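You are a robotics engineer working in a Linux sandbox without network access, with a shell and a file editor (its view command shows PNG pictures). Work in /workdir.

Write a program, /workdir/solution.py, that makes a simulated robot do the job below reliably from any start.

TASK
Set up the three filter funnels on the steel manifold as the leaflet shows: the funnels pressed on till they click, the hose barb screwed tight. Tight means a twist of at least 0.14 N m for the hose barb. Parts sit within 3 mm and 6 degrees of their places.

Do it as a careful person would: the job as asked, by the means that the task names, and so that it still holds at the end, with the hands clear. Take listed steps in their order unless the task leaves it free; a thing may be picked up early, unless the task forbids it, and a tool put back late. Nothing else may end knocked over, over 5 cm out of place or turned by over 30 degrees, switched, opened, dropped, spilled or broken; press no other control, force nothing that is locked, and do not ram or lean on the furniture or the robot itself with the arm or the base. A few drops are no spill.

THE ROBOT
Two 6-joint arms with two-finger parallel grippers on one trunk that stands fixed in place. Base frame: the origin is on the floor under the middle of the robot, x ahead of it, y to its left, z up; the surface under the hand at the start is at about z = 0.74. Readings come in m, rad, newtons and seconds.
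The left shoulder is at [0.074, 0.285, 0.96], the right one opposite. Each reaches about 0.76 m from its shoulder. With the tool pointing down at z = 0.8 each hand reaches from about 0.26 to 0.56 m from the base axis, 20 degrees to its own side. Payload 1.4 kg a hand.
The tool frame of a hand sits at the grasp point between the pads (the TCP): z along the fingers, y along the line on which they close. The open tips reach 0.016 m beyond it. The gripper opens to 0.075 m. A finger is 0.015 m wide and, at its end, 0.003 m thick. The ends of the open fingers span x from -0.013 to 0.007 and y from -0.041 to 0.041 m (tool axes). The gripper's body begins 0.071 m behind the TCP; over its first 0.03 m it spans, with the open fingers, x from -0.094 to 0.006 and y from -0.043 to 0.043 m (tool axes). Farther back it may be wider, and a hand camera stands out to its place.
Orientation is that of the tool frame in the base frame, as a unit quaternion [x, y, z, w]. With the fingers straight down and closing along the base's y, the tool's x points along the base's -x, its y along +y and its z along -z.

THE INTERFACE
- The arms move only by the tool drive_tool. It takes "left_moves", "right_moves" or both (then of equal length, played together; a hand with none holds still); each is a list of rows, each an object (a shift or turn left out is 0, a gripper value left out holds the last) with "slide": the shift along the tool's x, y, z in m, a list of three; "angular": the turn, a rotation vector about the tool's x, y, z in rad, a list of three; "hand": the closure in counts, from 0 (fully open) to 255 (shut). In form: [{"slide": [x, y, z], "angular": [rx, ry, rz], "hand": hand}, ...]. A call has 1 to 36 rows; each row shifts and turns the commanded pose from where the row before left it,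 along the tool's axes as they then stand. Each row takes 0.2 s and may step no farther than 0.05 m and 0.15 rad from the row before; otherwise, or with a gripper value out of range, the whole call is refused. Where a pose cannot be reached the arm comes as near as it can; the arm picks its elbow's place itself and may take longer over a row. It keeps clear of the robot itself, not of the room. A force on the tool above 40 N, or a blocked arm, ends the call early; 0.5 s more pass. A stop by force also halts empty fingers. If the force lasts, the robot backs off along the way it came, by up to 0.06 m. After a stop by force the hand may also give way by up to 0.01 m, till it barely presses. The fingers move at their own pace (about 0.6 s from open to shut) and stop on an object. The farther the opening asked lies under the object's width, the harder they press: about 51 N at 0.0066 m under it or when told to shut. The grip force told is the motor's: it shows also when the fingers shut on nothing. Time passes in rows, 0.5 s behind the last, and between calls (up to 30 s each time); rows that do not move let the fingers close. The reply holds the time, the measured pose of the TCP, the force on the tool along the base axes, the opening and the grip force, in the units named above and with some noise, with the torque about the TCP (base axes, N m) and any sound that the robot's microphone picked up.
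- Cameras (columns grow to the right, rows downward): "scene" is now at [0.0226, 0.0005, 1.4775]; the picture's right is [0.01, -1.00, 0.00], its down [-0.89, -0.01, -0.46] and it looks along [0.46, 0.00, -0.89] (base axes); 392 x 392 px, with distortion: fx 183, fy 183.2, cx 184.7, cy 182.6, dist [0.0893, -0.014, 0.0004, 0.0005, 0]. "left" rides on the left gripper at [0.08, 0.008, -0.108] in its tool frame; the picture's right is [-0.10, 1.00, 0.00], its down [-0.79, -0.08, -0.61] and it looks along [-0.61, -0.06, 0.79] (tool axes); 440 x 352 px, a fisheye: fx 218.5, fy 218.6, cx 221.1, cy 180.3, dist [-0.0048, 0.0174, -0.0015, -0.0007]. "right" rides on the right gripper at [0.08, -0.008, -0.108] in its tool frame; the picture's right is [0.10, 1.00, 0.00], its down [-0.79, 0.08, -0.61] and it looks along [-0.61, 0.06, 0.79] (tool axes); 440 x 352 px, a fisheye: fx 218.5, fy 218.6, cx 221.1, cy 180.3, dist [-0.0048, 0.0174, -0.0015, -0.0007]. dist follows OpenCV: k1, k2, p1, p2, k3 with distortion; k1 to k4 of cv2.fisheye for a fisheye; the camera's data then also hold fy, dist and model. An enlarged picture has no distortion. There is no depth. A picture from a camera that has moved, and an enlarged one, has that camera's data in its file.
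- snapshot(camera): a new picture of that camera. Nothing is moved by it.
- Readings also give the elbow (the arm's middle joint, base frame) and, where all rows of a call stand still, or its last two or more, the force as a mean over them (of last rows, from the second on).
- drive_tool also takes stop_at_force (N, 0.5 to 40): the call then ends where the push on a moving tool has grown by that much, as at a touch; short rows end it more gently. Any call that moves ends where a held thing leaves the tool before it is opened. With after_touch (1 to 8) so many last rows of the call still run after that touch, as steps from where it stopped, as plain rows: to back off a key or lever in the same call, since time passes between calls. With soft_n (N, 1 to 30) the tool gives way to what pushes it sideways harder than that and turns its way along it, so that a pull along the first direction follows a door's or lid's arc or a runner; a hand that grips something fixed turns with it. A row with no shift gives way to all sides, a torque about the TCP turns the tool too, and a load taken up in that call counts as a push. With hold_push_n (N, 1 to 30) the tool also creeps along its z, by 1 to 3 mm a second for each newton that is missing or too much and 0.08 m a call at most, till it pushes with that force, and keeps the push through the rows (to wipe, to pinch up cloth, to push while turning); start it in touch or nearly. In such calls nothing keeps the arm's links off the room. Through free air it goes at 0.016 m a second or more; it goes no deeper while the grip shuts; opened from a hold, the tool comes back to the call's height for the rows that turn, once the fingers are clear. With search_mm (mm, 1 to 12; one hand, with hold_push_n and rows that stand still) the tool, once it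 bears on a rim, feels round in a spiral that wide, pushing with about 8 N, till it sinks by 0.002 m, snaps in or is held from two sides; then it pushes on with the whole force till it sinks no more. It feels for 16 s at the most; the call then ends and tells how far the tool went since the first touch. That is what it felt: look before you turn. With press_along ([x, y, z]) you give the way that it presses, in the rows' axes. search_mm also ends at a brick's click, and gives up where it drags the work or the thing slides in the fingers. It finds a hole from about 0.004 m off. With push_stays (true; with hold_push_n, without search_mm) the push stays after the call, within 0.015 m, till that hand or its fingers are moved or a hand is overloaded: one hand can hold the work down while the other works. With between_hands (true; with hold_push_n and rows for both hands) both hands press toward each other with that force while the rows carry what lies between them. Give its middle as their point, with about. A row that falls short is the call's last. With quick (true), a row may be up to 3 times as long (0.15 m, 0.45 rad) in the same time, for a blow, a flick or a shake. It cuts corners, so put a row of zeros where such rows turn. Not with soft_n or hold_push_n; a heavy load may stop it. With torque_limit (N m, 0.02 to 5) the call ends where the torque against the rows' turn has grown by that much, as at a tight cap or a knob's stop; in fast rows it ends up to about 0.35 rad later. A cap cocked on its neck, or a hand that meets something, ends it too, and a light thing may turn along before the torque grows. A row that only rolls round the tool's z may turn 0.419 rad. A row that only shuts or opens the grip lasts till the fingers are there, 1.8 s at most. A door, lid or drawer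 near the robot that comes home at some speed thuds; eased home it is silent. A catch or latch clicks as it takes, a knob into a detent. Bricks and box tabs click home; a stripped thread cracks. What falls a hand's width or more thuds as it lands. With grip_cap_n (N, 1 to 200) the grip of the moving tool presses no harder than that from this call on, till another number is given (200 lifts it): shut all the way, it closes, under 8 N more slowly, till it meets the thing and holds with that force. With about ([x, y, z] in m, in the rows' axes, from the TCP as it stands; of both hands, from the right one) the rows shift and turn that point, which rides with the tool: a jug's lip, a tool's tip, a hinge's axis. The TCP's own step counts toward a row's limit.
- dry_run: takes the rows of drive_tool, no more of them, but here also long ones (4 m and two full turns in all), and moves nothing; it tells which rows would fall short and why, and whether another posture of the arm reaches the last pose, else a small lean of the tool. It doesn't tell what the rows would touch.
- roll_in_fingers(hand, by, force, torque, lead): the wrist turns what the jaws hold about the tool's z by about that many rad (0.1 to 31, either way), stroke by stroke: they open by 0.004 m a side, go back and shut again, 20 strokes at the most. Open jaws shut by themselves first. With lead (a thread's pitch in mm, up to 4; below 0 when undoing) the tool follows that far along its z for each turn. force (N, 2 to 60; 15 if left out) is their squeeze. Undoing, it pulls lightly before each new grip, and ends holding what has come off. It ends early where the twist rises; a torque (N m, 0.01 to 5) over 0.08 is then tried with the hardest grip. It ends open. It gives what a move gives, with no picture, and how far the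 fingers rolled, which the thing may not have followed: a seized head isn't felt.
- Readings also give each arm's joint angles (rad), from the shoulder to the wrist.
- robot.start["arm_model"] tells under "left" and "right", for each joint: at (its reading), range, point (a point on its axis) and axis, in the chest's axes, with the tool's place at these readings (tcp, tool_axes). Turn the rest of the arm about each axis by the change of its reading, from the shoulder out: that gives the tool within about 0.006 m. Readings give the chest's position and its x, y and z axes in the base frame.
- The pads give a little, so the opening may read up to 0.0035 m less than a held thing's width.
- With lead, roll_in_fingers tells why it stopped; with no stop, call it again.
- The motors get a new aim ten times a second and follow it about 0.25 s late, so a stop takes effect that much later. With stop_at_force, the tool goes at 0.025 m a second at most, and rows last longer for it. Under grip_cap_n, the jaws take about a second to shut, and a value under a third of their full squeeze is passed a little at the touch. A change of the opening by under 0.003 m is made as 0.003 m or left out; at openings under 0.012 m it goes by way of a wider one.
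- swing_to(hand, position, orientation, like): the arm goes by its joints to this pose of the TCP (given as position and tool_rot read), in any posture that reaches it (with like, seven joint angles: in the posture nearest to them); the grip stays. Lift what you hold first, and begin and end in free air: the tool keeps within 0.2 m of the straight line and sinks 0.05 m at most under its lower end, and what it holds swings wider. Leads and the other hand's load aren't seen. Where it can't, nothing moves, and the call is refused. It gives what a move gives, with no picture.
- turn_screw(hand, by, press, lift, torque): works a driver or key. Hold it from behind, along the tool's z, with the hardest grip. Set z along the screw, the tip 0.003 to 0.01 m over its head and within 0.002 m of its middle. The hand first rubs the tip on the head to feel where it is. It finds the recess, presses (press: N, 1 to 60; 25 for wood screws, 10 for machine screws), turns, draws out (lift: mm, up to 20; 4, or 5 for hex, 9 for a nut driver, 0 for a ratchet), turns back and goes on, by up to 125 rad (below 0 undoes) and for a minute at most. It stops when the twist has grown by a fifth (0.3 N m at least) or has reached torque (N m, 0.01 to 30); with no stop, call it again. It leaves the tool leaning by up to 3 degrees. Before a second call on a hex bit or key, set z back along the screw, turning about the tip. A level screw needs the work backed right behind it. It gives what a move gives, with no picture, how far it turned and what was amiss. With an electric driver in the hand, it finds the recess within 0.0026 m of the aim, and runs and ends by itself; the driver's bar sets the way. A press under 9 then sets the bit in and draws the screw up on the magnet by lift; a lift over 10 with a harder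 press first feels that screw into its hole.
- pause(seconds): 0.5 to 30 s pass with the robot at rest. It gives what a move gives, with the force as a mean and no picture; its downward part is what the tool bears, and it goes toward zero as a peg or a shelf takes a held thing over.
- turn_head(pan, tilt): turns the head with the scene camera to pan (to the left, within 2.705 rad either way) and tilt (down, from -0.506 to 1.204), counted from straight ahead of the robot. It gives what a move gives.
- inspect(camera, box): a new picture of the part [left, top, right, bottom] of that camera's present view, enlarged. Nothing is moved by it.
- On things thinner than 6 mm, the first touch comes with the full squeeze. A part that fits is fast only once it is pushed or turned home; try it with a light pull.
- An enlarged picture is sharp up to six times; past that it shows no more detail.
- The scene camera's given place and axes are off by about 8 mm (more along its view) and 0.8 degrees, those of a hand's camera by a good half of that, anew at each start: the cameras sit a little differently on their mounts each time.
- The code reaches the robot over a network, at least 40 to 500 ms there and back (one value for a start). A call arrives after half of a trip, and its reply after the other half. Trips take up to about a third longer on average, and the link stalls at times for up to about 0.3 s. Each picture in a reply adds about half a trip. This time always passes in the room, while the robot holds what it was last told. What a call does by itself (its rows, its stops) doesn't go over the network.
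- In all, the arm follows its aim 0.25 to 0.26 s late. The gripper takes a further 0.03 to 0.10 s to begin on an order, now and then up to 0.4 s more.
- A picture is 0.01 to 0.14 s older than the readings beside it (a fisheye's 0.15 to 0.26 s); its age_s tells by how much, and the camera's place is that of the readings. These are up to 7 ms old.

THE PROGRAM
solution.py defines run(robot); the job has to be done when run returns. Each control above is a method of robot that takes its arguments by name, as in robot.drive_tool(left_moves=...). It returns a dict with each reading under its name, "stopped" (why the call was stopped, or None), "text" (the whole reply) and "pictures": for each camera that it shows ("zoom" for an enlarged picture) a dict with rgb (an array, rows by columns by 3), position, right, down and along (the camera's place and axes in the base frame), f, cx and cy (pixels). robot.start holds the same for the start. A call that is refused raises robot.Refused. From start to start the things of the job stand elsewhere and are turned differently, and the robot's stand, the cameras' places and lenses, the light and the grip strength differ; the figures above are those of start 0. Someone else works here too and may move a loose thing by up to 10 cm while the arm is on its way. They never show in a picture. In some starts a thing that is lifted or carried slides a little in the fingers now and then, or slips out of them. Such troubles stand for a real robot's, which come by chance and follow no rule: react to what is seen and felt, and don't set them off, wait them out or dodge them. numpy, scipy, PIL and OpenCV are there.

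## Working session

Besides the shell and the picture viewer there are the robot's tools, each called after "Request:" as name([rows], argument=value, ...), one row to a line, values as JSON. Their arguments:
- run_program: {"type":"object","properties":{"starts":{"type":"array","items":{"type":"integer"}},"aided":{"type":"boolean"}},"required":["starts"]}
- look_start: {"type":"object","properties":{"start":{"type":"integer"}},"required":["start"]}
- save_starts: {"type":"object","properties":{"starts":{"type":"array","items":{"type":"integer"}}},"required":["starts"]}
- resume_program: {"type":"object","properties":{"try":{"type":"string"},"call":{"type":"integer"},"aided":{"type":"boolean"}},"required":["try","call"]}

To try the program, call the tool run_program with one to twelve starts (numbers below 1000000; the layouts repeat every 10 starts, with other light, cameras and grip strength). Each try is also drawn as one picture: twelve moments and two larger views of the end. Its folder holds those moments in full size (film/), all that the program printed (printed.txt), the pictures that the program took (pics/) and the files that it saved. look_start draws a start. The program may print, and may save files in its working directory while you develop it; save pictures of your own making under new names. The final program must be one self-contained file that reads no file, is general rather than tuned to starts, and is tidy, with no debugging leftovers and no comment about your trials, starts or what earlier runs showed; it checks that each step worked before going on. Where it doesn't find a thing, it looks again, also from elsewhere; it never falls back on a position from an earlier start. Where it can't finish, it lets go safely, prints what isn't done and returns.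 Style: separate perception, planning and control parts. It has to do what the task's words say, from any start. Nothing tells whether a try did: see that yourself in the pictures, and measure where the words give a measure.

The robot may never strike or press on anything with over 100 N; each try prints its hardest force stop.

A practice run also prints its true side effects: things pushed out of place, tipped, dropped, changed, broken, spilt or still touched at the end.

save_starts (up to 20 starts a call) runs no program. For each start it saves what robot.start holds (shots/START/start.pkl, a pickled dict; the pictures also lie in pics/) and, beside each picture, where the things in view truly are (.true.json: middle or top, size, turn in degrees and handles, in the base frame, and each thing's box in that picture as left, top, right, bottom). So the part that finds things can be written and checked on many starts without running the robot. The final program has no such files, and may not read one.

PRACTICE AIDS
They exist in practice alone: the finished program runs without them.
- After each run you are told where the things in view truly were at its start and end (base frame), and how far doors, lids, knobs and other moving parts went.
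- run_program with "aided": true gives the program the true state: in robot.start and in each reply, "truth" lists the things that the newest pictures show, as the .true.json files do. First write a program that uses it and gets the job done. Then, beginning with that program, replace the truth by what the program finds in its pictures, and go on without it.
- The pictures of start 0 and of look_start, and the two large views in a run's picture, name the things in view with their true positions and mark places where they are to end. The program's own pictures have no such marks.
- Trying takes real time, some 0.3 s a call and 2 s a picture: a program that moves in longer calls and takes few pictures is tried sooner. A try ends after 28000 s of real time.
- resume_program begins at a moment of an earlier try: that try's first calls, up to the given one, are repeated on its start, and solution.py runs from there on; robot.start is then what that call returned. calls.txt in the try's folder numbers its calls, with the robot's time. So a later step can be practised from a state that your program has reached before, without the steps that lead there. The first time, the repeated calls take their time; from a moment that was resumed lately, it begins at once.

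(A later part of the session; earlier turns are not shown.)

```bash
cd /workdir && cat src/d_pic.py src/e_world.py
```

```text
# ----------------------------------------------------------------------------
# Perception
# ----------------------------------------------------------------------------
class Picture:
    """One picture with its lens; points are given in the camera's own frame."""

    COLOURS = ("blue", "amber", "white", "dark")

    def __init__(self, data):
        self.rgb = np.ascontiguousarray(data["rgb"])
        self.size = np.array(self.rgb.shape[1::-1])
        self.f = np.array([data["f"], data.get("fy", data["f"])])
        self.centre = np.array([data["cx"], data["cy"]])
        self.model, self.dist = data.get("model"), data.get("dist")
        axes = np.array([data["right"], data["down"], data["along"]]).T
        self.told = frame(data["position"], Rotation.from_matrix(axes).as_matrix())
        self._slopes, self._edge_maps, self._colour_maps, self.grain = None, {}, None, None

    def project(self, X):
        if self.model == "fisheye":
            r = np.hypot(X[..., 0], X[..., 1]) + 1e-12
            t = np.arctan2(r, X[..., 2])
            bend = np.polyval([*self.dist[3::-1], 1], np.minimum(t * t, 2.0))
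            xy = X[..., :2] * (t * bend / r)[..., None]
        else:
            xy = X[..., :2] / np.maximum(X[..., 2:], 1e-4)
            if self.model:
                k1, k2, p1, p2, k3 = self.dist
                r2 = np.minimum((xy * xy).sum(-1, keepdims=True), 4.0)
                lean = np.array([p2, p1])
                xy = xy * (np.polyval([k3, k2, k1, 1], r2) + 2 * (xy @ lean)[..., None]) + r2 * lean
        return xy * self.f + self.centre

    def shows(self, u, margin=3):
        inside = ((u > margin) & (u < self.size - 1 - margin)).all(-1)
        if self.model == "fisheye":
            inside &= norm((u - self.centre) / self.f, axis=-1) < 1.0
        return inside

    def colour_maps(self):
        """How well each pixel matches each of the COLOURS, from 0 to 1."""
        if self._colour_maps is None:
            r, g, b = cv2.split(cv2.GaussianBlur(self.rgb.astype(np.float32), (0, 0), 1) + 8)
            cold = (b - r) / (b + r)
            self._colour_maps = np.array([ramp(cold, 0.05, 0.28), ramp(-cold, 0.12, 0.25),
                                          ramp(-abs(cold + 0.03), -0.17, -0.1) * ramp(g, 70, 120),
                                          ramp(-g, -170, -110) * ramp(-cold, -0.3, -0.15)])
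        return self._colour_maps

    def slopes(self):
        """Colour gradients (brightness and two colour differences) along columns and rows."""
        if self._slopes is None:
            mix = np.float32([[0.3, 0.45, 0.25], [0.7, -0.7, 0], [0.35, 0.35, -0.7]])
            im = cv2.GaussianBlur(cv2.transform(self.rgb.astype(np.float32), mix), (0, 0), 0.7)
            self._slopes = [cv2.Sobel(im, -1, *d, scale=0.125) for d in ((1, 0), (0, 1))]
            power = (self._slopes[0] ** 2 + self._slopes[1] ** 2).sum(-1)[::3, ::3]
            self.grain = max(0.5, float(np.sqrt(np.percentile(power, 40))))
        return self._slopes

    def edge_peaks(self, u, normals, reach):
        """Offsets along each normal at which an edge may lie, and their merit from 0 to 1."""
        at = (u[:, None] + np.arange(-reach - 1, reach + 2)[:, None] * normals[:, None]).astype(np.float32)
        gx, gy = (cv2.remap(g, at, None, cv2.INTER_LINEAR) for g in self.slopes())
        nx, ny = normals[:, :1, None], normals[:, 1:, None]
        across, along = norm(gx * nx + gy * ny, axis=-1), norm(gy * nx - gx * ny, axis=-1)
        before, mid, after = across[:, :-2], across[:, 1:-1], across[:, 2:]
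        peak = (mid > before) & (mid >= after)
        fine = peak * 0.5 * (after - before) / np.maximum(2 * mid - before - after, 1e-6)
        return np.arange(-reach, reach + 1) + fine, peak * self._merit(mid, along[:, 1:-1])

    def _merit(self, across, along):
        clean = np.maximum(across - 1.5 * along - 0.7 * self.grain, 0)
        return clean / (clean + 1.5 * self.grain + 1)

    def edge_maps(self, shrink):
        """Edge merit for each of eight directions, at a reduced size."""
        if shrink not in self._edge_maps:
            gx, gy = self.slopes()
            xx, xy, yy = (np.einsum("ijk,ijk->ij", a, b) for a, b in ((gx, gx), (gx, gy), (gy, gy)))
            turns = [(float(np.cos(a)), float(np.sin(a))) for a in np.arange(8) * np.pi / 8]
            power = [np.sqrt(np.abs(xx * c * c + xy * 2 * c * s + yy * s * s)) for c, s in turns]
            maps = [self._merit(power[k], power[k - 4]) for k in range(8)]
            maps = [cv2.GaussianBlur(m, (0, 0), 0.8 * shrink)[::shrink, ::shrink] for m in maps]
            self._edge_maps[shrink] = np.minimum(np.array(maps) * (0.7 + 0.3 * shrink), 0.8)
        return self._edge_maps[shrink]


def direction_bins(normals):
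    return np.round(np.arctan2(normals[:, 1], normals[:, 0]) * 8 / np.pi).astype(int) % 8


def slide_template(maps, layers, u, reach):
    """The sum of maps[layer] over the points u, for every shift of up to `reach` pixels."""
    total = np.zeros((2 * reach + 1, 2 * reach + 1), np.float32)
    corner = np.round(u).astype(int) - reach
    start, stop = np.maximum(corner, 0), np.minimum(corner + len(total), maps.shape[:0:-1])
    table = np.column_stack([layers, start, stop, start - corner, stop - corner])[(stop > start).all(1)]
    for layer, x0, y0, x1, y1, a0, b0, a1, b1 in table.tolist():
        total[b0:b1, a0:a1] += maps[layer, y0:y1, x0:x1]
    return total


class Belief:
    """A Kalman filter over the poses of things and cameras and the errors of the arms."""

    def __init__(self):
        self.members, self.cov = [], np.zeros((0, 0))

    def enrol(self, member, sigma):
        span = slice(len(self.cov), len(self.cov) + len(sigma))
        self.members.append(member)
        self.cov = np.pad(self.cov, (0, len(sigma)))
        self.loosen(span, sigma)
        return span

    def loosen(self, span, sigma, keep=1.0, axes=None):
        """Keeps a share of what is known of these unknowns and adds new doubt along the axes."""
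        self.cov[span] *= np.reshape(keep, (-1, 1))
        self.cov[:, span] *= keep
        doubt = np.diag(sigma) if axes is None else axes * sigma
        self.cov[span, span] += doubt @ doubt.T

    def update(self, B, spread, z, information):
        """Takes in the best fit z of B @ error, whose prior covariance was `spread`."""
        gain = self.cov @ B.T
        step = gain @ np.linalg.solve(spread, z)
        self.cov = self.cov - gain @ information @ np.linalg.solve(np.eye(len(z)) + spread @ information, gain.T)
        self.cov = (self.cov + self.cov.T) / 2
        for member in self.members:
            member.correct(step[member.span])


def doubt(mm, degrees):
    """Standard deviations of a pose."""
    return np.concatenate([np.broadcast_to(mm, 3) * MM, np.broadcast_to(degrees, 3) * DEG])


class Body:
    """Something with an uncertain pose, which may ride on another body or on a tool."""

    def __init__(self, belief, local, sigma, parent=None, shape=None):
        self.belief, self.local, self.parent, self.shape = belief, local, parent, shape
        self.span = belief.enrol(self, sigma)

    @property
    def pose(self):
        return self.local if self.parent is None else self.parent.pose @ self.local

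    @property
    def middle(self):
        return carry(self.pose, self.shape.middle)

    def correct(self, step):
        self.local = self.local @ twist(step)

    def screws(self):
        """Its twist in the base frame per unit of each unknown of the belief."""
        J = np.zeros((6, len(self.belief.cov))) if self.parent is None else self.parent.screws()
        J[:, self.span] += adjoint(self.pose)
        return J

    def loosen(self, sigma, axes=None, keep=1.0):
        """Adds doubt along the axes of a frame: by default the base's, at the body's middle."""
        axes = frame(self.middle) if axes is None else axes
        self.belief.loosen(self.span, sigma, keep, adjoint(inv(self.pose) @ axes))

    def put(self, pose, sigma, parent=None, axes=None):
        self.parent, self.local = parent, pose if parent is None else inv(parent.pose) @ pose
        self.loosen(sigma, axes, keep=0.0)


class Thing(Body):
    """The board, the manifold or a part of the kit: lost, fixed, loose, held or seated."""

    def __init__(self, belief, shape, kind=None):
        super().__init__(belief, np.eye(4), doubt(1, 1), shape=shape)
        self.kind, self.state, self.seen, self.fetches = kind, "lost", False, 0

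    def near(self, pose, distance, tilt):
        """Whether it lies at a pose, but for a turn about its axis."""
        return norm(self.middle - carry(pose, self.shape.middle)) < distance and angle(self.pose[:3, 2], pose[:3, 2]) < tilt


class Tool:
    """Where a gripper truly is: its reading, corrected by what the cameras taught about the arm."""

    PLAY = np.array([0.1, 0.04, 0.05, 0.1, 0.15, 0.2]) * DEG
    BACKLASH = np.array([0.13, 0, 0, 0, 0.05, 0.1]) * DEG
    USUAL = np.array([0, 0.5, 1.2, 1.1, 0, 0])

    def __init__(self, belief, arm, told, width):
        self.belief, self.arm, self.width = belief, arm, width
        self.q, self.base, self.slack = arm.joints(told), np.eye(4), np.zeros(6)
        self.weights = np.concatenate([np.zeros(18), np.array([0.8, 0.5, 0.9, 0.15]) * DEG])
        offsets, gains, sags = [0.5, 1.5, 1.5, 3, 1.5, 2.5], [0.15, 0.3, 0.3, 0.3, 0.3, 0.15], [0.8, 0.3, 0.3, 0.12]
        self.span = belief.enrol(self, np.concatenate([self.PLAY, np.array(offsets + gains + sags) * DEG,
                                                       doubt((12, 6, 8), (0.3, 0.7, 0.5))]))
        self._refresh()
        B = (adjoint(inv(self.pose)) @ self.screws())[:3]
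        belief.update(B, B @ belief.cov @ B.T, np.zeros(3), np.eye(3) / (7 * MM) ** 2)

    def _terms(self, q):
        """Joint errors per unit of each weight: play, offsets, gains and sag under gravity."""
        terms = np.zeros(q.shape + (22,))
        j, pitch = np.arange(6), q[..., 1:4].sum(-1)
        hand_out, hand_aside = np.sin(pitch) * (0.4 + 0.6 * np.cos(q[..., 4])), np.cos(pitch) * np.sin(q[..., 4])
        terms[..., j, j] = terms[..., j, j + 6] = 1
        terms[..., j, j + 12] = q - self.USUAL
        terms[..., 2, 18] = np.sin(q[..., 1] + q[..., 2]) - 0.9
        terms[..., 2, 19] = terms[..., 3, 20] = hand_out
        terms[..., 4, 20], terms[..., 4, 21] = 0.6 * hand_aside, np.tanh(hand_aside / 0.06)
        return terms

    def poses(self, q):
        """True poses at joint readings q."""
        return self.base @ self.arm.pose(q + self._terms(q) @ self.weights + self.slack)

    def joints(self, poses):
        """Joint readings at which the tool truly has these poses."""
        q = true = self.arm.joints(inv(self.base) @ poses)
        for _ in range(2):
            q = true - self._terms(q) @ self.weights - self.slack
        return q

    def lean(self, q, force, point):
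        """How far the aim has to lie beyond readings q for the tool to press straight down at a point."""
        screws = adjoint(self.base) @ self.arm.screws(q + self._terms(q) @ self.weights)
        return -force * np.concatenate([UP, np.cross(point, UP)]) @ screws / Arm.STIFFNESS

    def _refresh(self):
        self.pose = self.poses(self.q)

    def follow(self, q):
        """The joints have moved on to q, so the play in them has settled anew."""
        keep = np.exp(-np.abs(q - self.q) / 0.05)
        self.belief.loosen(slice(self.span.start, self.span.start + 6), self.PLAY * np.sqrt(1 - keep ** 2), keep)
        self.weights[:6] *= keep
        self.slack = np.clip(self.slack - 0.5 * (q - self.q), -self.BACKLASH, self.BACKLASH)
        self.q = q
        self._refresh()

    def correct(self, step):
        self.weights = self.weights + step[:22]
        self.arm.set_limits(self.weights[6:12])
        self.base = self.base @ frame(self.arm.base) @ twist(step[22:]) @ frame(-self.arm.base)
        self._refresh()

    def screws(self):
        J, terms = np.zeros((6, len(self.belief.cov))), self._terms(self.q)
        joints = adjoint(self.base) @ self.arm.screws(self.q + terms @ self.weights)
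        J[:, self.span] = np.hstack([joints @ terms, adjoint(self.base @ frame(self.arm.base))])
        return J

    @property
    def shape(self):
        return finger_outline(self.width)

    def solids(self, whole=True):
        """Shapes and poses of the fingers and, if asked, of the whole hand and arm."""
        fingers = [(shape, self.pose @ frame(side * self.width / 2 * EY)) for side, shape in FINGERS.items()]
        points = self.arm.knuckles(self.q)
        limbs = [(LIMB, axis_frame(a, b - a)) for a, b in zip(points[:2], points[1:])]
        return fingers + ([(PALM, self.pose)] + limbs if whole else [])


class Sighting:
    """The edges of one body as a picture should show them; z is a twist of the body."""

    def __init__(self, picture, camera, shape, pose, screens=(), spacing=5):
        self.picture, self.shape, self.relative = picture, shape, inv(camera) @ pose
        eye = camera[:3, 3]
        step = spacing * max(0.1, norm(carry(pose, shape.middle) - eye)) / picture.f[0]
        points, tangents = shape.edges(carry(inv(pose), eye), step)
        ahead = carry(self.relative, points)
        seen = picture.shows(picture.project(ahead)) & (ahead[:, 2] > 0.03)
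        seen[seen] = unscreened(eye, carry(pose, points[seen]), screens if seen.any() else [])
        self.points, self.tangents, self.share = points[seen], tangents[seen], seen.mean()

    def outline(self):
        """Which of the edge points have the background on one side."""
        eye = inv(self.relative)[:3, 3]
        aside = 0.4 * MM * unit(np.cross(self.points - eye, self.tangents))
        return ~np.all([self.shape.hides(eye, 2 * (self.points + d) - eye, 0) for d in (aside, -aside)], 0)

    def project(self, z=np.zeros(6)):
        """Pixels and normals of the edge points."""
        T = self.relative @ twist(z)
        u = self.picture.project(carry(T, self.points))
        along = unit(self.picture.project(carry(T, self.points + 1e-4 * self.tangents)) - u)
        return u, along[:, ::-1] * (-1, 1)

    def flow(self, z=np.zeros(6)):
        """How the pixels move with z."""
        T = self.relative @ twist(z)
        X = carry(T, self.points)
        g = (self.picture.project(X[:, None] + 1e-6 * T[:3, :3].T) - self.picture.project(X)[:, None]) / 1e-6
        g = g.transpose(0, 2, 1)
        return np.concatenate([g, np.cross(self.points[:, None], g)], -1)


class EdgeFit:
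    """Finds the twists, given their prior covariance, that lay sightings on a picture's edges."""

    WEIGHT = 0.15   # neighbouring edge points err together, so each counts for less than one

    def __init__(self, sightings, spread):
        self.sightings, self.spread, self.picture = sightings, spread, sightings[0].picture
        self.prior = np.linalg.inv(spread)
        fits = [self._refine(z) for z in self._starts()]
< truncated lines 312-349 >
...= fit / len(u[few]) - 0.004 * (unlikely + min(samples[k] @ self.prior @ samples[k], 6))
            best = np.unravel_index(fit.argmax(), fit.shape)
            found.append((fit[best], samples[k] + gain @ grid[best]))
        return [z for _, z in sorted(found, key=lambda f: -f[0])[:3]] + [zero]

    def _refine(self, z):
        for reach, widths in ((7, (3, 2.5, 2)), (5, (2, 1.5, 1.2)), (3, (1, 0.8, 0.8))):
            u, normals, flow = self._linearise(z)
            A, rows, z0 = np.einsum("nij,ni->nj", flow, normals), np.arange(len(u)), z
            offsets, merits = self.picture.edge_peaks(u, normals, reach)
            for width in np.repeat(widths, 2):
                near = merits * np.exp(-0.5 * ((offsets - (A @ (z - z0))[:, None]) / width) ** 2)
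                chosen = near.argmax(1)
                weighted = A.T * (near[rows, chosen] * self.WEIGHT / min(width, 1.5) ** 2)
                information = weighted @ A
                z = np.linalg.solve(information + self.prior, weighted @ (offsets[rows, chosen] + A @ z0))
        merits = near[rows, chosen]
        return np.sqrt(merits).sum() - z @ self.prior @ z, z, information, merits


def surface_samples(kind, eye):
    """Points spread over the side of a part that eye sees, and the colour of each."""
    view = axis_frame(kind.shape.middle, kind.shape.middle - eye)
    steps = np.linspace(-1, 1, 12) * kind.shape.reach
    rays = carry(view, [(x, y, 0) for x in steps for y in steps]) - eye
    depths = np.array([pierce(cylinder, eye, eye + 2 * rays, -1 * MM) for cylinder in kind.shape.cylinders])
    colours = np.array([Picture.COLOURS.index(colour) if colour else -1 for colour in kind.paint])[depths.argmin(0)]
    hit = (depths.min(0) < 1) & (colours >= 0)
    return eye + 2 * rays[hit] * depths.min(0)[hit, None], colours[hit]


def resting(shape, tilt, yaw, spot):
    """The pose of a shape that lies with its middle over a spot on the floor."""
    T = spin(2, yaw) @ spin(1, tilt)
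    return shifted(T, spot - level(carry(T, shape.middle)) - carry(T, shape.skin)[:, 2].min() * UP)


class Overhead(Picture):
    """The part of a picture round a spot, redrawn as if the camera looked straight down."""

    def __init__(self, picture, camera, spot, radius, pixel):
        self.camera, self.spot, self.pixel = frame(camera[:3, 3], np.diag([1, -1, -1])), spot, pixel
        half = int(radius / pixel)
        steps = np.arange(-half, half + 1) * pixel
        plane = carry(inv(camera), spot + steps[:, None] * EX - steps[:, None, None] * EY)
        rgb = cv2.remap(picture.rgb, picture.project(plane).astype(np.float32), None, cv2.INTER_LINEAR,
                        borderMode=cv2.BORDER_REPLICATE)
        x, y, height = carry(inv(self.camera), spot) / pixel
        super().__init__(dict(rgb=rgb, f=height, cx=half - x, cy=half - y, position=camera[:3, 3],
                              right=EX, down=-EY, along=-UP))
        valid = picture.shows(picture.project(plane[::2, ::2])) & (plane[::2, ::2, 2] > 0)
        self.edges, self.tints = self.edge_maps(2) * valid, self.colour_maps()[:, ::2, ::2] * valid

    def likeness(self, shape, pose, reach, kind=None):
        """How well a shape fits here, for each shift of its pose by up to `reach` cells."""
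        u, normals = Sighting(self, self.camera, shape, pose, spacing=6).project()
        score = slide_template(self.edges, direction_bins(normals), u / 2, reach) / max(len(u), 1)
        if kind:
            points, colours = surface_samples(kind, carry(inv(pose), self.camera[:3, 3]))
            u = self.project(carry(inv(self.camera) @ pose, points))
            score = (score + 0.1) * (slide_template(self.tints, colours, u / 2, reach) / max(len(u), 1)) ** 2
        return score

    def search(self, shape, poses, radius, count, kind=None):
        """The best few fits, apart from each other, of these poses shifted by up to `radius`."""
        reach = int(radius / self.pixel / 2)
        scores = np.array([self.likeness(shape, pose, reach, kind) for pose in poses])
        best, found = scores.max(0), []
        for _ in range(count):
            row, column = np.unravel_index(best.argmax(), best.shape)
            pose = poses[scores[:, row, column].argmax()]
            scale = 2 * (self.camera[2, 3] - carry(pose, shape.middle)[2]) / self.f[0]
            found.append((best[row, column], shifted(pose, scale * np.array([column - reach, reach - row, 0]))))
            cv2.circle(best, (int(column), int(row)), int(0.7 * shape.reach / self.pixel), 0, -1)
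        return found


def told_pose(reply, side):
    return frame(reply[side + "_position"], Rotation.from_quat(reply[side + "_tool_rot"]).as_matrix())


class World:
    """All that is known of the room and the robot, kept up to date from pictures."""

    LEAST_EDGE_POINTS = 14

    def __init__(self, start):
        self.belief = belief = Belief()
        self.lenses = {name: Picture(data) for name, data in start["pictures"].items()}
        self.cameras = {"scene": Body(belief, self.lenses["scene"].told, doubt((6, 6, 10), 0.7))}
        self.tools, self.mounts = {}, {}
        for side in SIDES:
            arm, told = Arm(start["arm_model"][side], np.array(start["chest position"])), told_pose(start, side)
            self.tools[side] = Tool(belief, arm, told, start[side + "_width"])
            self.mounts[side] = inv(told) @ self.lenses[side].told
            self.cameras[side] = Body(belief, self.mounts[side], doubt((3.5, 3.5, 7), 0.4), self.tools[side])
        self.board, self.manifold = Thing(belief, board_shape()), Thing(belief, manifold_shape())
        self.parts = [Thing(belief, kind.shape, kind) for kind in STEPS for _ in kind.places]

    def things(self):
        return [thing for thing in [self.manifold, self.board] + self.parts if thing.state != "lost"]

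    def lost(self):
        return [thing for thing in [self.manifold, self.board] + self.parts if thing.state == "lost"]

    def loose(self):
        return [part for part in self.parts if part.state == "loose"]

    def assembly(self):
        """The manifold and the parts that are seated on it."""
        return [self.manifold] + [part for part in self.parts if part.state == "seated"]

    def stack(self, place):
        """The parts that are seated at a place on the manifold, from the bottom up."""
        return [part for part in self.parts if part.state == "seated" and abs(part.local[1, 3] - place) < 0.02]

    def seat(self, kind, place):
        """The pose of a part that sits on what is under it at a place."""
        pose = self.manifold.pose @ frame([0, place, kind.seat])
        for below in [part for part in self.stack(place) if part.kind.seat < kind.seat][-1:]:
            pose[:2, 3] = carry(below.pose, below.kind.height * UP)[:2]
        return pose

    def set_seated(self, part, place):
        part.put(self.seat(part.kind, place), doubt(0.5, 0.5), self.manifold)
        part.state = "seated"

    def floor(self, point):
        """The spot on the board or on the table under a point."""
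        on_board = self.board.state != "lost" and (abs(carry(inv(self.board.pose), point)) < self.board.shape.high)[:2].all()
        return level(point) + (TABLE_HEIGHT + BOARD_THICKNESS * on_board) * UP

    def leaflet_distance(self, points):
        """How far points are from the room that the leaflet takes up behind the board."""
        return LEAFLET - (points - self.board.pose[:3, 3]) @ self.board.pose[:3, 0]

    def screens(self, name, body):
        """The shapes, with their poses, that may stand between a camera and a body."""
        solids = [(thing.shape, thing.pose) for thing in self.things() if thing not in (body, self.board)]
        solids += [solid for side, tool in self.tools.items() if tool is not body for solid in tool.solids(side != name)]
        eye = self.cameras[name].pose[:3, 3]
        middles = np.array([carry(pose, shape.middle) for shape, pose in solids + [(body.shape, body.pose)]]) - eye
        reaches = np.array([shape.reach for shape, _ in solids] + [body.shape.reach]) / norm(middles, axis=1)
        spans = np.where(reaches < 1, np.arcsin(np.minimum(reaches, 1)), np.pi)
        apart = np.arccos(np.clip(unit(middles) @ unit(middles[-1]), -1, 1))
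        return [solid for solid, near in zip(solids, apart < spans + spans[-1]) if near]

    def sight(self, name, picture, body):
        return Sighting(picture, self.cameras[name].pose, body.shape, body.pose, self.screens(name, body))

    def tint(self, name, picture, part, pose):
        """How well the colours in a picture agree with a part at this pose."""
        camera = self.cameras[name].pose
        points, colours = surface_samples(part.kind, carry(inv(pose), camera[:3, 3]))
        u = picture.project(carry(inv(camera) @ pose, points))
        seen = picture.shows(u) & unscreened(camera[:3, 3], carry(pose, points), self.screens(name, part))
        columns, rows = np.round(u[seen]).astype(int).T
        return picture.colour_maps()[colours[seen], rows, columns].mean() if seen.any() else 1.0

    def fit(self, name, picture, bodies):
        """Fits together those of the bodies that a picture should show; None if there are none."""
        sightings = {body: self.sight(name, picture, body) for body in bodies}
        sightings = {body: s for body, s in sightings.items() if len(s.points) >= self.LEAST_EDGE_POINTS}
        if not sightings:
            return None
        camera = self.cameras[name].screws()
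        B = np.vstack([adjoint(inv(body.pose)) @ (body.screws() - camera) for body in sightings])
        misfit = [doubt(0.15, 0.15 * MM / body.shape.reach / DEG) for body in sightings]
        fit = EdgeFit(list(sightings.values()), B @ self.belief.cov @ B.T + np.diag(np.concatenate(misfit) ** 2))
        fit.B, fit.share = B, np.mean([s.share for s in sightings.values()])
        return fit

    def accept(self, fit):
        self.belief.update(fit.B, fit.spread, fit.z, fit.information)

    def review(self, name, picture, thing):
        """Marks a thing as lost if a picture should show it clearly and doesn't."""
        if norm(thing.middle - self.cameras[name].pose[:3, 3]) < 0.33:
            fit = self.fit(name, picture, [thing])
            if fit and fit.share > 0.6 and fit.quality < 0.38:
                thing.state = "lost"

    def haunts(self):
        """Spots round which to look for lost parts: where they were last, and all over the table."""
        return ([self.floor(part.middle) for part in self.lost() if part.seen],
                list(carry(self.board.pose, [(x, y, 0) for y in (0, -0.22, 0.22, -0.44, 0.44) for x in (0.1, -0.11)])))

    def sits(self, part, place):
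        """Whether a part is where it belongs."""
        return part.near(self.seat(part.kind, place), 3 * MM, 5 * DEG)

    def find_fixtures(self, name, picture):
        """Looks for the board, and for the manifold on it, in a wide picture."""
        for thing, radius, pixel, ends in ((self.board, 0.3, 3 * MM, (0,)), (self.manifold, 0.15, 2 * MM, (0, 180))):
            if thing.state == "lost":
                guess = frame([0.47, 0, TABLE_HEIGHT + BOARD_THICKNESS]) if thing is self.board else self.board.pose
                view = Overhead(picture, self.cameras[name].pose, guess[:3, 3], radius + thing.shape.reach, pixel)
                poses = [guess @ spin(2, (yaw + end) * DEG) for yaw in range(-44, 45, 2) for end in ends]
                score, pose = view.search(thing.shape, poses, radius, 1)[0]
                thing.put(pose, doubt((6, 6, 0.1), (0.03, 0.03, 1.5)))
                fit = self.fit(name, picture, [thing])
                if score < 0.3 or not fit or fit.quality < 0.45:
                    return False
                self.accept(fit)
                thing.state = "fixed"
        return True

    def rest_poses(self, kind, tilt, spot, turns):
        yaws = np.linspace(0, 2 * np.pi, turns if np.sin(tilt) > 0.01 else 1, endpoint=False)
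        return [resting(kind.shape, tilt, yaw, self.floor(spot)) for yaw in yaws]

    def find_parts(self, name, tiles, radius):
        """Looks for the lost parts in tiles: pictures, each with the spot round which to look."""
        views = [(picture, Overhead(picture, self.cameras[name].pose, self.floor(spot), radius + 0.05, MM))
                 for picture, spot in tiles]
        for kind in sorted(STEPS, key=lambda kind: -kind.radius):
            lost, guesses = [part for part in self.lost() if part.kind is kind], []
            for picture, view in views if lost else []:
                poses = [pose for tilt in kind.rests for pose in self.rest_poses(kind, tilt, view.spot, 12)]
                guesses += [(score, carry(pose, kind.shape.middle), picture, view)
                            for score, pose in view.search(kind.shape, poses, radius, 4, kind) if score > 0.1]
            for _, spot, picture, view in sorted(guesses, key=lambda guess: -guess[0])[:16]:
                if lost and self.gap(spot[None]) > 0.4 * kind.radius:
                    if self.confirm(name, picture, lost[-1], self.guesses(view, kind, spot), overlap=5 * MM):
                        lost.pop()

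    def gap(self, points):
        """How near some points come to the things on the table."""
        return min(thing.shape.distance(carry(inv(thing.pose), points)).min()
                   for thing in self.things() if thing is not self.board)

    def guesses(self, view, kind, spot):
        """The ways in which a part may lie at a spot, each with a bonus for being likely."""
        found = []
        for rank, tilt in enumerate(kind.rests):
            poses = self.rest_poses(kind, tilt, spot, 24)
            found += [(*view.search(kind.shape, poses[k:k + 12], 0.016, 1, kind)[0], rank) for k in range(0, len(poses), 12)]
        best = max(score for score, _, _ in found)
        return [(0.1 * score - 0.07 * rank, pose) for score, pose, rank in found if score > 0.5 * best]

    def confirm(self, name, picture, part, guesses, least=0.6, overlap=np.inf):
        """Tries some poses of a loose part and takes the best. If that isn't convincing, the part is lost."""
        part.state, before, sigma, fits = "lost", part.pose, doubt((4, 4, 3), 5), []
        for bonus, pose in guesses:
            part.put(pose, sigma)
            fit = self.fit(name, picture, [part])
            if fit:
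                fits.append((fit.quality + bonus - 0.005 * fit.surprise, fit, pose))
        if fits:
            _, fit, guess = max(fits, key=lambda fit: fit[0])
            part.put(guess, sigma)
            pose = guess @ twist(fit.z)
            if (fit.share > 0.65 and fit.quality > least and self.tint(name, picture, part, pose) > 0.55
                    and self.gap(carry(pose, part.shape.skin)) > -overlap):
                self.accept(fit)
                part.state, part.seen = "loose", True
                return True
        part.put(before, sigma)
        return False
```

```bash
cd /workdir && sed -n 280,325p src/d_pic.py; cat src/e_zeyes.py src/f_plan.py
```

```text
    def outline(self):
        """Which of the edge points have the background on one side."""
        eye = inv(self.relative)[:3, 3]
        aside = 0.4 * MM * unit(np.cross(self.points - eye, self.tangents))
        return ~np.all([self.shape.hides(eye, 2 * (self.points + d) - eye, 0) for d in (aside, -aside)], 0)

    def project(self, z=np.zeros(6)):
        """Pixels and normals of the edge points."""
        T = self.relative @ twist(z)
        u = self.picture.project(carry(T, self.points))
        along = unit(self.picture.project(carry(T, self.points + 1e-4 * self.tangents)) - u)
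        return u, along[:, ::-1] * (-1, 1)

    def flow(self, z=np.zeros(6)):
        """How the pixels move with z."""
        T = self.relative @ twist(z)
        X = carry(T, self.points)
        g = (self.picture.project(X[:, None] + 1e-6 * T[:3, :3].T) - self.picture.project(X)[:, None]) / 1e-6
        g = g.transpose(0, 2, 1)
        return np.concatenate([g, np.cross(self.points[:, None], g)], -1)


class EdgeFit:
    """Finds the twists, given their prior covariance, that lay sightings on a picture's edges."""

    WEIGHT = 0.15   # neighbouring edge points err together, so each counts for less than one

    def __init__(self, sightings, spread):
        self.sightings, self.spread, self.picture = sightings, spread, sightings[0].picture
        self.prior = np.linalg.inv(spread)
        fits = [self._refine(z) for z in self._starts()]
        _, self.z, self.information, merits = max(fits, key=lambda fit: fit[0])
        found, outline = ramp(merits, 0.03, 0.25), np.concatenate([s.outline() for s in sightings])
        # An inner edge between faces of one colour may not show, so missing it counts for little.
        self.quality = found.sum() / (found.sum() + (1 - found) @ np.where(outline, 1, 0.3) + 1)
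        self.surprise = self.z @ self.prior @ self.z

    def _linearise(self, z):
        twists = z.reshape(-1, 6)
        u, normals = (np.vstack(a) for a in zip(*[s.project(t) for s, t in zip(self.sightings, twists)]))
        flow, row = np.zeros((len(u), 2, len(z))), 0
        for k, (s, t) in enumerate(zip(self.sightings, twists)):
            flow[row:row + len(s.points), :, 6 * k:6 * k + 6] = s.flow(t)
            row += len(s.points)
        return u, normals, flow


class Eyes:
    """Takes pictures and hands them to the world."""

    MANIFOLD_SLIP, PART_SLIP = doubt((3, 3, 0), (0, 0, 1.2)), doubt(5, 8)

    def __init__(self, robot, world):
        self.robot, self.world = robot, world

    def shoot(self, name, points=None, margin=0.012):
        """An enlarged picture of some points, or a wide one if there are none in view."""
        world, picture = self.world, None
        if points is not None:
            lens, ahead = world.lenses[name], carry(inv(world.cameras[name].pose), points)
            u = lens.project(ahead)
            half = max(np.ptp(u, axis=0).max() / 2 + margin * lens.f[0] / norm(ahead, axis=1).mean(), lens.size[0] / 12)
            box = np.clip((u.min(0) + u.max(0)) / 2 + [[-half], [half]], 0, lens.size).round().astype(int)
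            if (box[1] - box[0]).min() > 0.6 * half:
                picture = Picture(self.robot.inspect(camera=name, box=box.ravel().tolist())["pictures"]["zoom"])
        picture = picture or Picture(self.robot.snapshot(camera=name)["pictures"][name])
        if name in SIDES:
            tool = world.tools[name]
            tool.follow(tool.arm.joints(picture.told @ inv(world.mounts[name])))
        return picture

    def track(self, name, picture, bodies, slip=None, least=0.55):
        """Corrects the world by where a picture shows some bodies. Tells whether it does show them.

        The first of them may have shifted by `slip` or a few times that, if this explains the picture better.
        """
        world = self.world
        fit = world.fit(name, picture, bodies)
        for scale, enough, gain in ((1, 0.85, 0.04), (3.5, 0.62, 0.15)):
            if fit and fit.quality < enough and slip is not None:
                known = world.belief.cov.copy()
                bodies[0].loosen(scale * slip)
                wider = world.fit(name, picture, bodies)
                if wider.quality > max(fit.quality + gain, least):
                    fit = wider
                else:
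                    world.belief.cov = known
        if not fit or fit.quality < least:
            return False
        if bodies[0] in world.parts and world.tint(name, picture, bodies[0], bodies[0].pose @ twist(fit.z[:6])) < 0.4:
            return False
        world.accept(fit)
        return True

    def glance(self, side):
        """Finds where a hand is from all that its camera sees, and notes what is gone. Tells whether all fits."""
        world, picture = self.world, self.shoot(side)
        for part in world.loose():
            part.loosen(doubt((0.7, 0.7, 0.1), 0.7))
        self.track(side, picture, world.assembly() + [world.board] + world.loose())
        for part in world.loose():
            world.review(side, picture, part)
        if not self.track(side, picture, world.assembly(), self.MANIFOLD_SLIP):
            world.review(side, picture, world.manifold)
        return self.track(side, picture, world.assembly() + [world.board] + world.loose())

    def examine(self, side, part):
        """Takes a close look at a loose part, which is lost if it isn't there."""
        world, pose, spot = self.world, part.pose, part.middle
        picture = self.shoot(side, carry(pose, part.shape.skin), 0.018)
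        if world.confirm(side, picture, part, [(0, pose)], 0.75) and part.near(pose, 3 * MM, 5 * DEG):
            return True
        others = [(0, other) for tilt in part.kind.rests for other in world.rest_poses(part.kind, tilt, spot, 16)]
        return world.confirm(side, picture, part, [(0.03, pose)] + others)

    def watch(self, side, part, place=None):
        """Looks at a part, if so asked together with its seat. Tells whether the part was seen."""
        world = self.world
        seats = [] if place is None else [shifted(world.seat(part.kind, place), -0.015 * UP)]
        picture = self.shoot(side, np.vstack([carry(pose, part.shape.skin) for pose in [part.pose] + seats]))
        if seats and not self.track(side, picture, world.assembly(), self.MANIFOLD_SLIP):
            fit = world.fit(side, picture, world.assembly())
            if fit and fit.quality < 0.4:
                world.manifold.state = "lost"
                raise Stuck("the manifold is no longer where it was")
        if part.state != "seated":
            part.loosen(doubt(1.5, 2))
        # In front of something of its own colour, half of a part's outline may not show.
        return self.track(side, picture, [part], self.PART_SLIP, 0.43)

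    def survey(self):
        """Looks over the table with the head camera for what is lost."""
        world = self.world
        if not world.find_fixtures("scene", self.shoot("scene")):
            return
        for spots in world.haunts():
            tiles = [(self.shoot("scene", [spot], 0.15), spot) for spot in spots if world.lost()]
            for picture, _ in tiles:
                self.track("scene", picture, [world.manifold, world.board])
            world.find_parts("scene", tiles, 0.125)


# ----------------------------------------------------------------------------
# Planning
# ----------------------------------------------------------------------------
class Planner:
    """Chooses grips, resting places and paths from what the world knows."""

    TURNS = spin(2, np.arange(0, 360, 7.5) * DEG)
    GAPES = ((18 * MM, 0.0), (7 * MM, 1.0))   # how much wider than a part the fingers open, and its cost
    TUCKS = ((0.3, 1.3, 1.2, 0, 0), (0, 1.5, 1.2, 0, 0))   # postures, but for the swivel, that clear all on the table
    RESTAGING_COST = 3
    STROKE_OPENING = 42 * MM

    def __init__(self, world):
        self.world, self.snags = world, {side: [] for side in SIDES}

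    def freedom(self, side, q, width, part=None, carried=None, margin=MM):
        """For each posture, the least clearance of the hand as a multiple of what it needs.

        `part` is no obstacle; with `carried`, its pose in the tool frame, it moves along.
        """
        world, tool = self.world, self.world.tools[side]
        solids = [(shape, end * width / 2 * EY) for end, shape in FINGERS.items()] + [(PALM, np.zeros(3))]
        skin = np.vstack([shape.skin + at for shape, at in solids]
                         + ([] if carried is None else [carry(carried, part.shape.skin)]))

        def need(points):
            return margin + 0.045 * np.hypot(points[..., 0], points[..., 2] - 10 * MM)

        T = tool.poses(q)
        points, needs = skin @ T[:, :3, :3].transpose(0, 2, 1) + T[:, None, :3, 3], need(skin)
        gaps = np.minimum(points[..., 2] - TABLE_HEIGHT, world.leaflet_distance(points))
        wrists, free = tool.arm.knuckles(q)[:, 2:], np.full(len(q), 9.0)
        for thing in world.things():
            if thing is part:
                continue
            back, hull = inv(thing.pose), carry(thing.pose, thing.shape.skin)
            give = 2 * MM if thing.state == "loose" else 0
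            near = points[..., 2] < hull[:, 2].max() + 0.03
            near[near] = ((points[near] > hull.min(0) - 0.03) & (points[near] < hull.max(0) + 0.03)).all(-1)
            gaps[near] = np.minimum(gaps[near], thing.shape.distance(carry(back, points[near])) + give)
            wrist_gaps = thing.shape.distance(carry(back, wrists.reshape(-1, 3))).reshape(-1, 2).min(1)
            free = np.minimum(free, (wrist_gaps - 0.05) / (margin + 0.01))
            close = near.any(1)
            if close.any() and thing is not world.board:
                inside = (hull - T[close, None, :3, 3]) @ T[close, :3, :3]
                pokes = np.full(inside.shape[:2], 1.0)
                for shape, at in solids:
                    near = ((inside > shape.low + at - 0.02) & (inside < shape.high + at + 0.02)).all(-1)
                    pokes[near] = np.minimum(pokes[near], shape.distance(inside[near] - at) + give)
                free[close] = np.minimum(free[close], (pokes / need(inside)).min(1))
        return np.minimum(free, (gaps / needs).min(1))

    def strain(self, side, q):
        """The cost of postures: high near the arm's limits and where a step has failed, endless beyond the limits."""
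        arm = self.world.tools[side].arm
        room = np.array(arm.room(q))
        room[room > 0] = np.minimum(room[room > 0], 8 * arm.clearance(q[room > 0]))
        stretch = ramp(-q[..., 2], -0.95, -0.2)
        cost = 2 * ramp(-room, -0.3, 0) ** 2 + 4 * stretch ** 2 + 0.8 * q[..., 4] ** 2 + 0.1 * q[..., 5] ** 2
        for snag in self.snags[side]:
            cost += ramp(-norm(q - snag, axis=-1), -0.9, -0.2)
        return np.where((room > 0.04) & (abs(q[..., 4]) < 1.15), cost, np.inf)

    def holds(self, side, part, pose, locals_, width, push=0.0):
        """For each pose in the tool frame: cost, tool pose and opening of the best way to hold a part at a pose."""
        tool = self.world.tools[side]
        T = pose @ self.TURNS @ np.linalg.inv(locals_)[:, None]
        costs, extra, openings = np.full((3, *T.shape[:2]), np.inf)
        clear = (T[..., 2, :3] @ hand_corners(width).T).min(-1) + T[..., 2, 3] > TABLE_HEIGHT
        q = np.zeros((*clear.shape, 6))
        q[clear] = tool.joints(T[clear])
        raised, pressing = tool.joints(shifted(T[clear], 0.05 * UP)), q[clear] + tool.lean(q[clear], push, pose[:3, 3])
        lag = tool.arm.lag(q[clear], pressing) / Arm.MOST_LAG
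        costs[clear] = (self.strain(side, np.array([q[clear], raised, pressing])).mean(0)
                        + np.where(lag < 1, 3 * ramp(lag, 0.6, 1) ** 2, np.inf))
        for gape, price in self.GAPES:
            todo, opening = costs + price < (costs + extra).min(1, keepdims=True), min(width + gape, FULL_OPENING)
            if todo.any():
                free = self.freedom(side, q[todo], opening, part)
                cost = np.where(free > 1, price + 2 * ramp(-free, -3.5, -1) ** 2, np.inf)
                openings[todo] = np.where(cost < extra[todo], opening, openings[todo])
                extra[todo] = np.minimum(cost, extra[todo])
        best = np.arange(len(T)), (costs + extra).argmin(1)
        return (costs + extra)[best], T[best], openings[best]

    def options(self, part, pose, push=0.0):
        """The cost of each grip on a part at a pose, with a row for each hand."""
        grips_ = np.array(part.kind.grips)
        widths = np.array([grip.width for grip in grips_])
        costs = np.zeros((len(SIDES), len(grips_)))
        for (row, side), width in itertools.product(enumerate(SIDES), set(widths)):
            some = widths == width
            costs[row, some] = self.holds(side, part, pose, [grip.local for grip in grips_[some]], width, push)[0]
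        return costs + [grip.cost / 2 for grip in grips_]

    def hemmed_in(self, points):
        """Which points a hand can hardly get at once the funnels stand."""
        x, y, _ = (points - self.world.manifold.pose[:3, 3]).T
        return (x > -0.06) & (abs(y) < 0.16)

    def early_fetch(self):
        """A part to fetch before the work begins: one that may roll off the table, or one that would get hemmed in."""
        board, loose = self.world.board, [part for part in self.world.loose() if part.fetches < 3]
        rolling = [part for part in loose if part.kind is FUNNEL and abs(part.pose[2, 2]) < 0.5
                   and carry(inv(board.pose), part.middle)[0] < board.shape.low[0] + 0.012]
        hemmed = [part for part in loose if part.kind in (LID, BARB) and self.hemmed_in(part.middle)]
        return next(iter(rolling + hemmed), None)

    def stages(self, part):
        """Ways to leave a part on a free spot of the board: (cost, its pose when let go, its pose at rest)."""
        world, kind, board = self.world, part.kind, self.world.board
        edge = board.shape.high - part.shape.reach - 0.01
        grid = np.array([(x, y, 0) for x in np.arange(-edge[0], edge[0], 0.02) for y in np.arange(-edge[1], edge[1], 0.02)])
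        spots = carry(board.pose, grid)
        others = [carry(thing.pose, thing.shape.skin) for thing in world.things() if thing not in (part, board)]
        others = np.vstack(others + [carry(board.pose, board.shape.skin[board.shape.skin[:, 2] > MM])])
        room = norm(spots[:, None, :2] - others[:, :2], axis=-1).min(1) - part.shape.reach
        costs = ramp(-room, -0.05, 0) ** 2 + abs(spots[:, 1]) + 0.3 * ramp(abs(grid[:, 0]), 0.07, 0.13)
        costs[(room < 0.008) | self.hemmed_in(spots)] = np.inf
        for _ in range(12):
            spot, cost = spots[costs.argmin()], costs.min()
            costs[norm(spots - spot, axis=1) < 0.06] = np.inf
            for tilt in kind.stands:
                yield from ((cost, pose, pose) for pose in world.rest_poses(kind, tilt, spot, 8))
            for pose, rest in zip(*[world.rest_poses(kind, tilt * DEG, spot, 8) for tilt in kind.topple or ()]):
                yield from ((cost + 3 + 100 * drop, shifted(pose, drop * UP), rest) for drop in (0.002, 0.02, 0.042))

    def next_task(self):
        """The next kind of part and its place: in the leaflet's order, and from the far end of the manifold."""
        world = self.world
        for kind in STEPS:
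            places = [place for place in kind.places if kind not in [part.kind for part in world.stack(place)]]
            if places:
                middle = np.mean([part.middle for part in world.parts if part.kind is kind and part.state != "seated"], 0)
                return kind, max(places, key=lambda place: norm(world.seat(kind, place)[:3, 3] - middle))
        return None

    def fitting(self, part, seat):
        """The cost of each grip for fitting a part into its seat, with a row for each hand."""
        kind = part.kind
        costs = self.options(part, seat, push=kind.push) + [np.inf if grip.spare else 0 for grip in kind.grips]
        if kind is not BARB:
            return costs + [0.4 * ((grip.pitch / DEG - 15) / 40) ** 2 for grip in kind.grips]
        sweeps = np.array([[self.stroke(side, part, seat, grip.local)[1] if grip.pitch > 0 and cost < np.inf else 0
                            for grip, cost in zip(kind.grips, row)] for side, row in zip(SIDES, costs)])
        return np.where(sweeps > 0.5 * sweeps.max(), 6 * (1 - sweeps / max(sweeps.max(), DEG)), np.inf)

    def route(self, parts, seat, direct=True):
        """Picks the part to bring to a seat: (part, hand, grip, where to put it down first or None)."""
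        goal = self.fitting(parts[0], seat)
        starts = {part: self.options(part, part.pose) for part in parts}
        plans = [(start + (goal if direct else np.inf), part, None) for part, start in starts.items()]
        for part, start in sorted(starts.items(), key=lambda item: item[1].min()):
            if self.RESTAGING_COST + start.min() + goal.min() < min(plan[0].min() for plan in plans):
                plans += [(start + onward, part, stage) for onward, stage in self.detours(part, goal)]
        costs, part, stage = min(plans, key=lambda plan: plan[0].min())
        if costs.min() == np.inf:
            raise Stuck(f"no way was found to bring a {part.kind.name} to its place")
        row, column = np.unravel_index(costs.argmin(), costs.shape)
        return part, list(SIDES)[row], part.kind.grips[column], stage

    def detours(self, part, goal):
        """For each stage, what it costs with each grip to go there and on to the goal, with one more stage at most."""
        upright, stages, detours = part.pose[2, 2] > 0.2, [], []
        for cost, pose, rest in self.stages(part):
            if pose is rest or not upright:
                put = self.options(part, pose)
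                take = put if pose is rest or put.min() == np.inf else self.options(part, rest)
                stages.append((self.RESTAGING_COST + cost + put, take, pose))
        for _ in range(2):
            detours += [(put + (take + goal).min(), pose) for put, take, pose in stages]
            goal = np.min([onward for onward, _ in detours], 0)
        return detours

    def refuge(self, side, part, width):
        """The easiest stage for a part as it sits in the fingers."""
        return min(self.stages(part), key=lambda stage: stage[0] + self.holds(side, part, stage[1], [part.local], width)[0][0])[1]

    def lowest(self, side, part):
        """The lowest free posture straight under a hand that holds a part."""
        tool = self.world.tools[side]
        q = tool.arm.within(tool.joints(np.array([shifted(tool.pose, -drop * UP) for drop in np.arange(0, 0.4, 4 * MM)])))
        free = self.freedom(side, q[1:], tool.width, part, part.local) > 0
        return q[np.append(free, False).argmin()]

    def viewpoint(self, point):
        """A hand and a pose from which its camera looks down at a point."""
        cameras = np.array([frame(point) @ self.TURNS[::2] @ spin(0, np.pi + lean * DEG) @ frame(-distance * UP)
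                            for lean in (-15, 0, 15, 30, 45, 60) for distance in (0.22, 0.28, 0.34)]).reshape(-1, 4, 4)
        views = []
        for side in SIDES:
            poses = cameras @ inv(self.world.mounts[side])
            q = self.world.tools[side].joints(poses)
            costs = self.strain(side, q) + 8 * norm(cameras[:, :3, 3] - point - 0.22 * UP, axis=1)
            costs[self.freedom(side, q, FULL_OPENING, margin=0.03) < 1] = np.inf
            views.append((costs.min(), side, poses[costs.argmin()]))
        cost, side, pose = min(views, key=lambda view: view[0])
        return (side, pose) if cost < np.inf else None

    def hold(self, side, part, pose, local, width, push=0.0):
        """The tool pose and the opening for taking or leaving a part at a pose."""
        costs, poses, openings = self.holds(side, part, pose, [local], width, push)
        if costs[0] == np.inf:
            raise Stuck(f"the {side} hand has no room to hold the {part.kind.name} there")
        return poses[0], openings[0]

    def stroke(self, side, part, pose, local):
        """The longest free clockwise sweep of a hand round a part's axis: (first tool pose, angle)."""
        T = pose @ self.TURNS[::-1] @ inv(local)
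        q = self.world.tools[side].joints(T)
        free = self.strain(side, q) < 2
        if free.any():
            free[free] = self.freedom(side, q[free], self.STROKE_OPENING, part) > 1.6
        free, q = np.tile(free, 2), np.tile(q, (2, 1))
        linked = free[1:] & free[:-1] & (abs(np.diff(q, axis=0)).max(1) < 0.5)
        steps = [np.append(linked[k:], False).argmin() for k in range(len(T))]
        return T[np.argmax(steps)], max(steps) * 2 * np.pi / len(T)

    def standoff(self, side, pose, width, part):
        """The tool pose from which open fingers reach a part best, or to which they leave it."""
        tool = self.world.tools[side]
        up = unit(UP - pose[2, 1] * pose[:3, 1])
        best = (-np.inf, None)
        for back in (0, 0.4, 1, 3):
            wanted = shifted(pose, 0.06 * unit(up - back * pose[:3, 2]))
            q = np.linspace(tool.joints(pose), tool.arm.within(tool.joints(wanted), 0.05), 5)[1:]
            reached = tool.poses(q[-1])
            cost = 0.2 * back + min(self.strain(side, q[-1]), 9) + norm((reached - wanted)[:3, 3]) / (3 * MM)
            free = min(self.freedom(side, q, width, part).min(), 4) + min(self.freedom(side, q, width).min(), 1)
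            best = max(best, (free - cost, reached), key=lambda way: way[0])
        return best[1]

    def ways(self, tool, goal):
        """Chains of postures from a hand's present one to a goal: ever higher, and drawn in on the way."""
        ends = tool.poses(np.array([tool.q, goal]))
        far = norm(level((ends[1] - ends[0])[:3, 3])) > 0.04
        lowest = 0.22 if self.world.lost() else 0.13 if far else 0
        for height in [TABLE_HEIGHT + height for height in (0, 0.13, 0.17, 0.22, 0.27, 0.33) if height >= lowest]:
            lifted = np.array([shifted(T, max(height - T[2, 3], 0) * UP) for T in ends])
            first, last = tool.arm.within(tool.joints(lifted))
            yield [tool.q, first, last, goal]
            for bend in (0, -0.06, 0.06) if far else ():
                middle = frame(lifted[:, :3, 3].mean(0) + bend * EX, tool.poses((first + last) / 2)[:3, :3])
                yield [tool.q, first, tool.arm.within(tool.joints(middle)), last, goal]
        for rise, tuck in itertools.product((0.03, 0.08, 0), self.TUCKS):
            first, last = tool.arm.within(tool.joints(shifted(ends, rise * UP)))
            yield [tool.q, first, np.append(first[0], tuck), np.append(last[0], tuck), last, goal]

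    def path(self, side, goal, width, part=None):
        """Postures that lead the hand, and the part in it, freely from where it is to a goal posture."""
        tool, best = self.world.tools[side], (-np.inf, None)
        carried = None if part is None else part.local
        enough = min(1, 0.95 * self.freedom(side, np.array([tool.q, goal]), width, part, carried, 0.014).min())
        for corners in self.ways(tool, goal):
            way = np.vstack([np.linspace(a, b, 2 + int(abs(b - a).max() / 0.04)) for a, b in zip(corners, corners[1:])])
            if tool.arm.clearance(way).min() > min(2 * MM, tool.arm.clearance(tool.q) - MM):
                free = self.freedom(side, way, width, part, carried, 0.014).min()
                if free >= enough:
                    return corners[1:]
                best = max(best, (free, corners[1:]), key=lambda way: way[0])
        if best[0] < min(0.15, enough - 0.1):
            self.snags[side].append(goal)
            raise Stuck(f"the {side} hand has no free path")
        return best[1]
```

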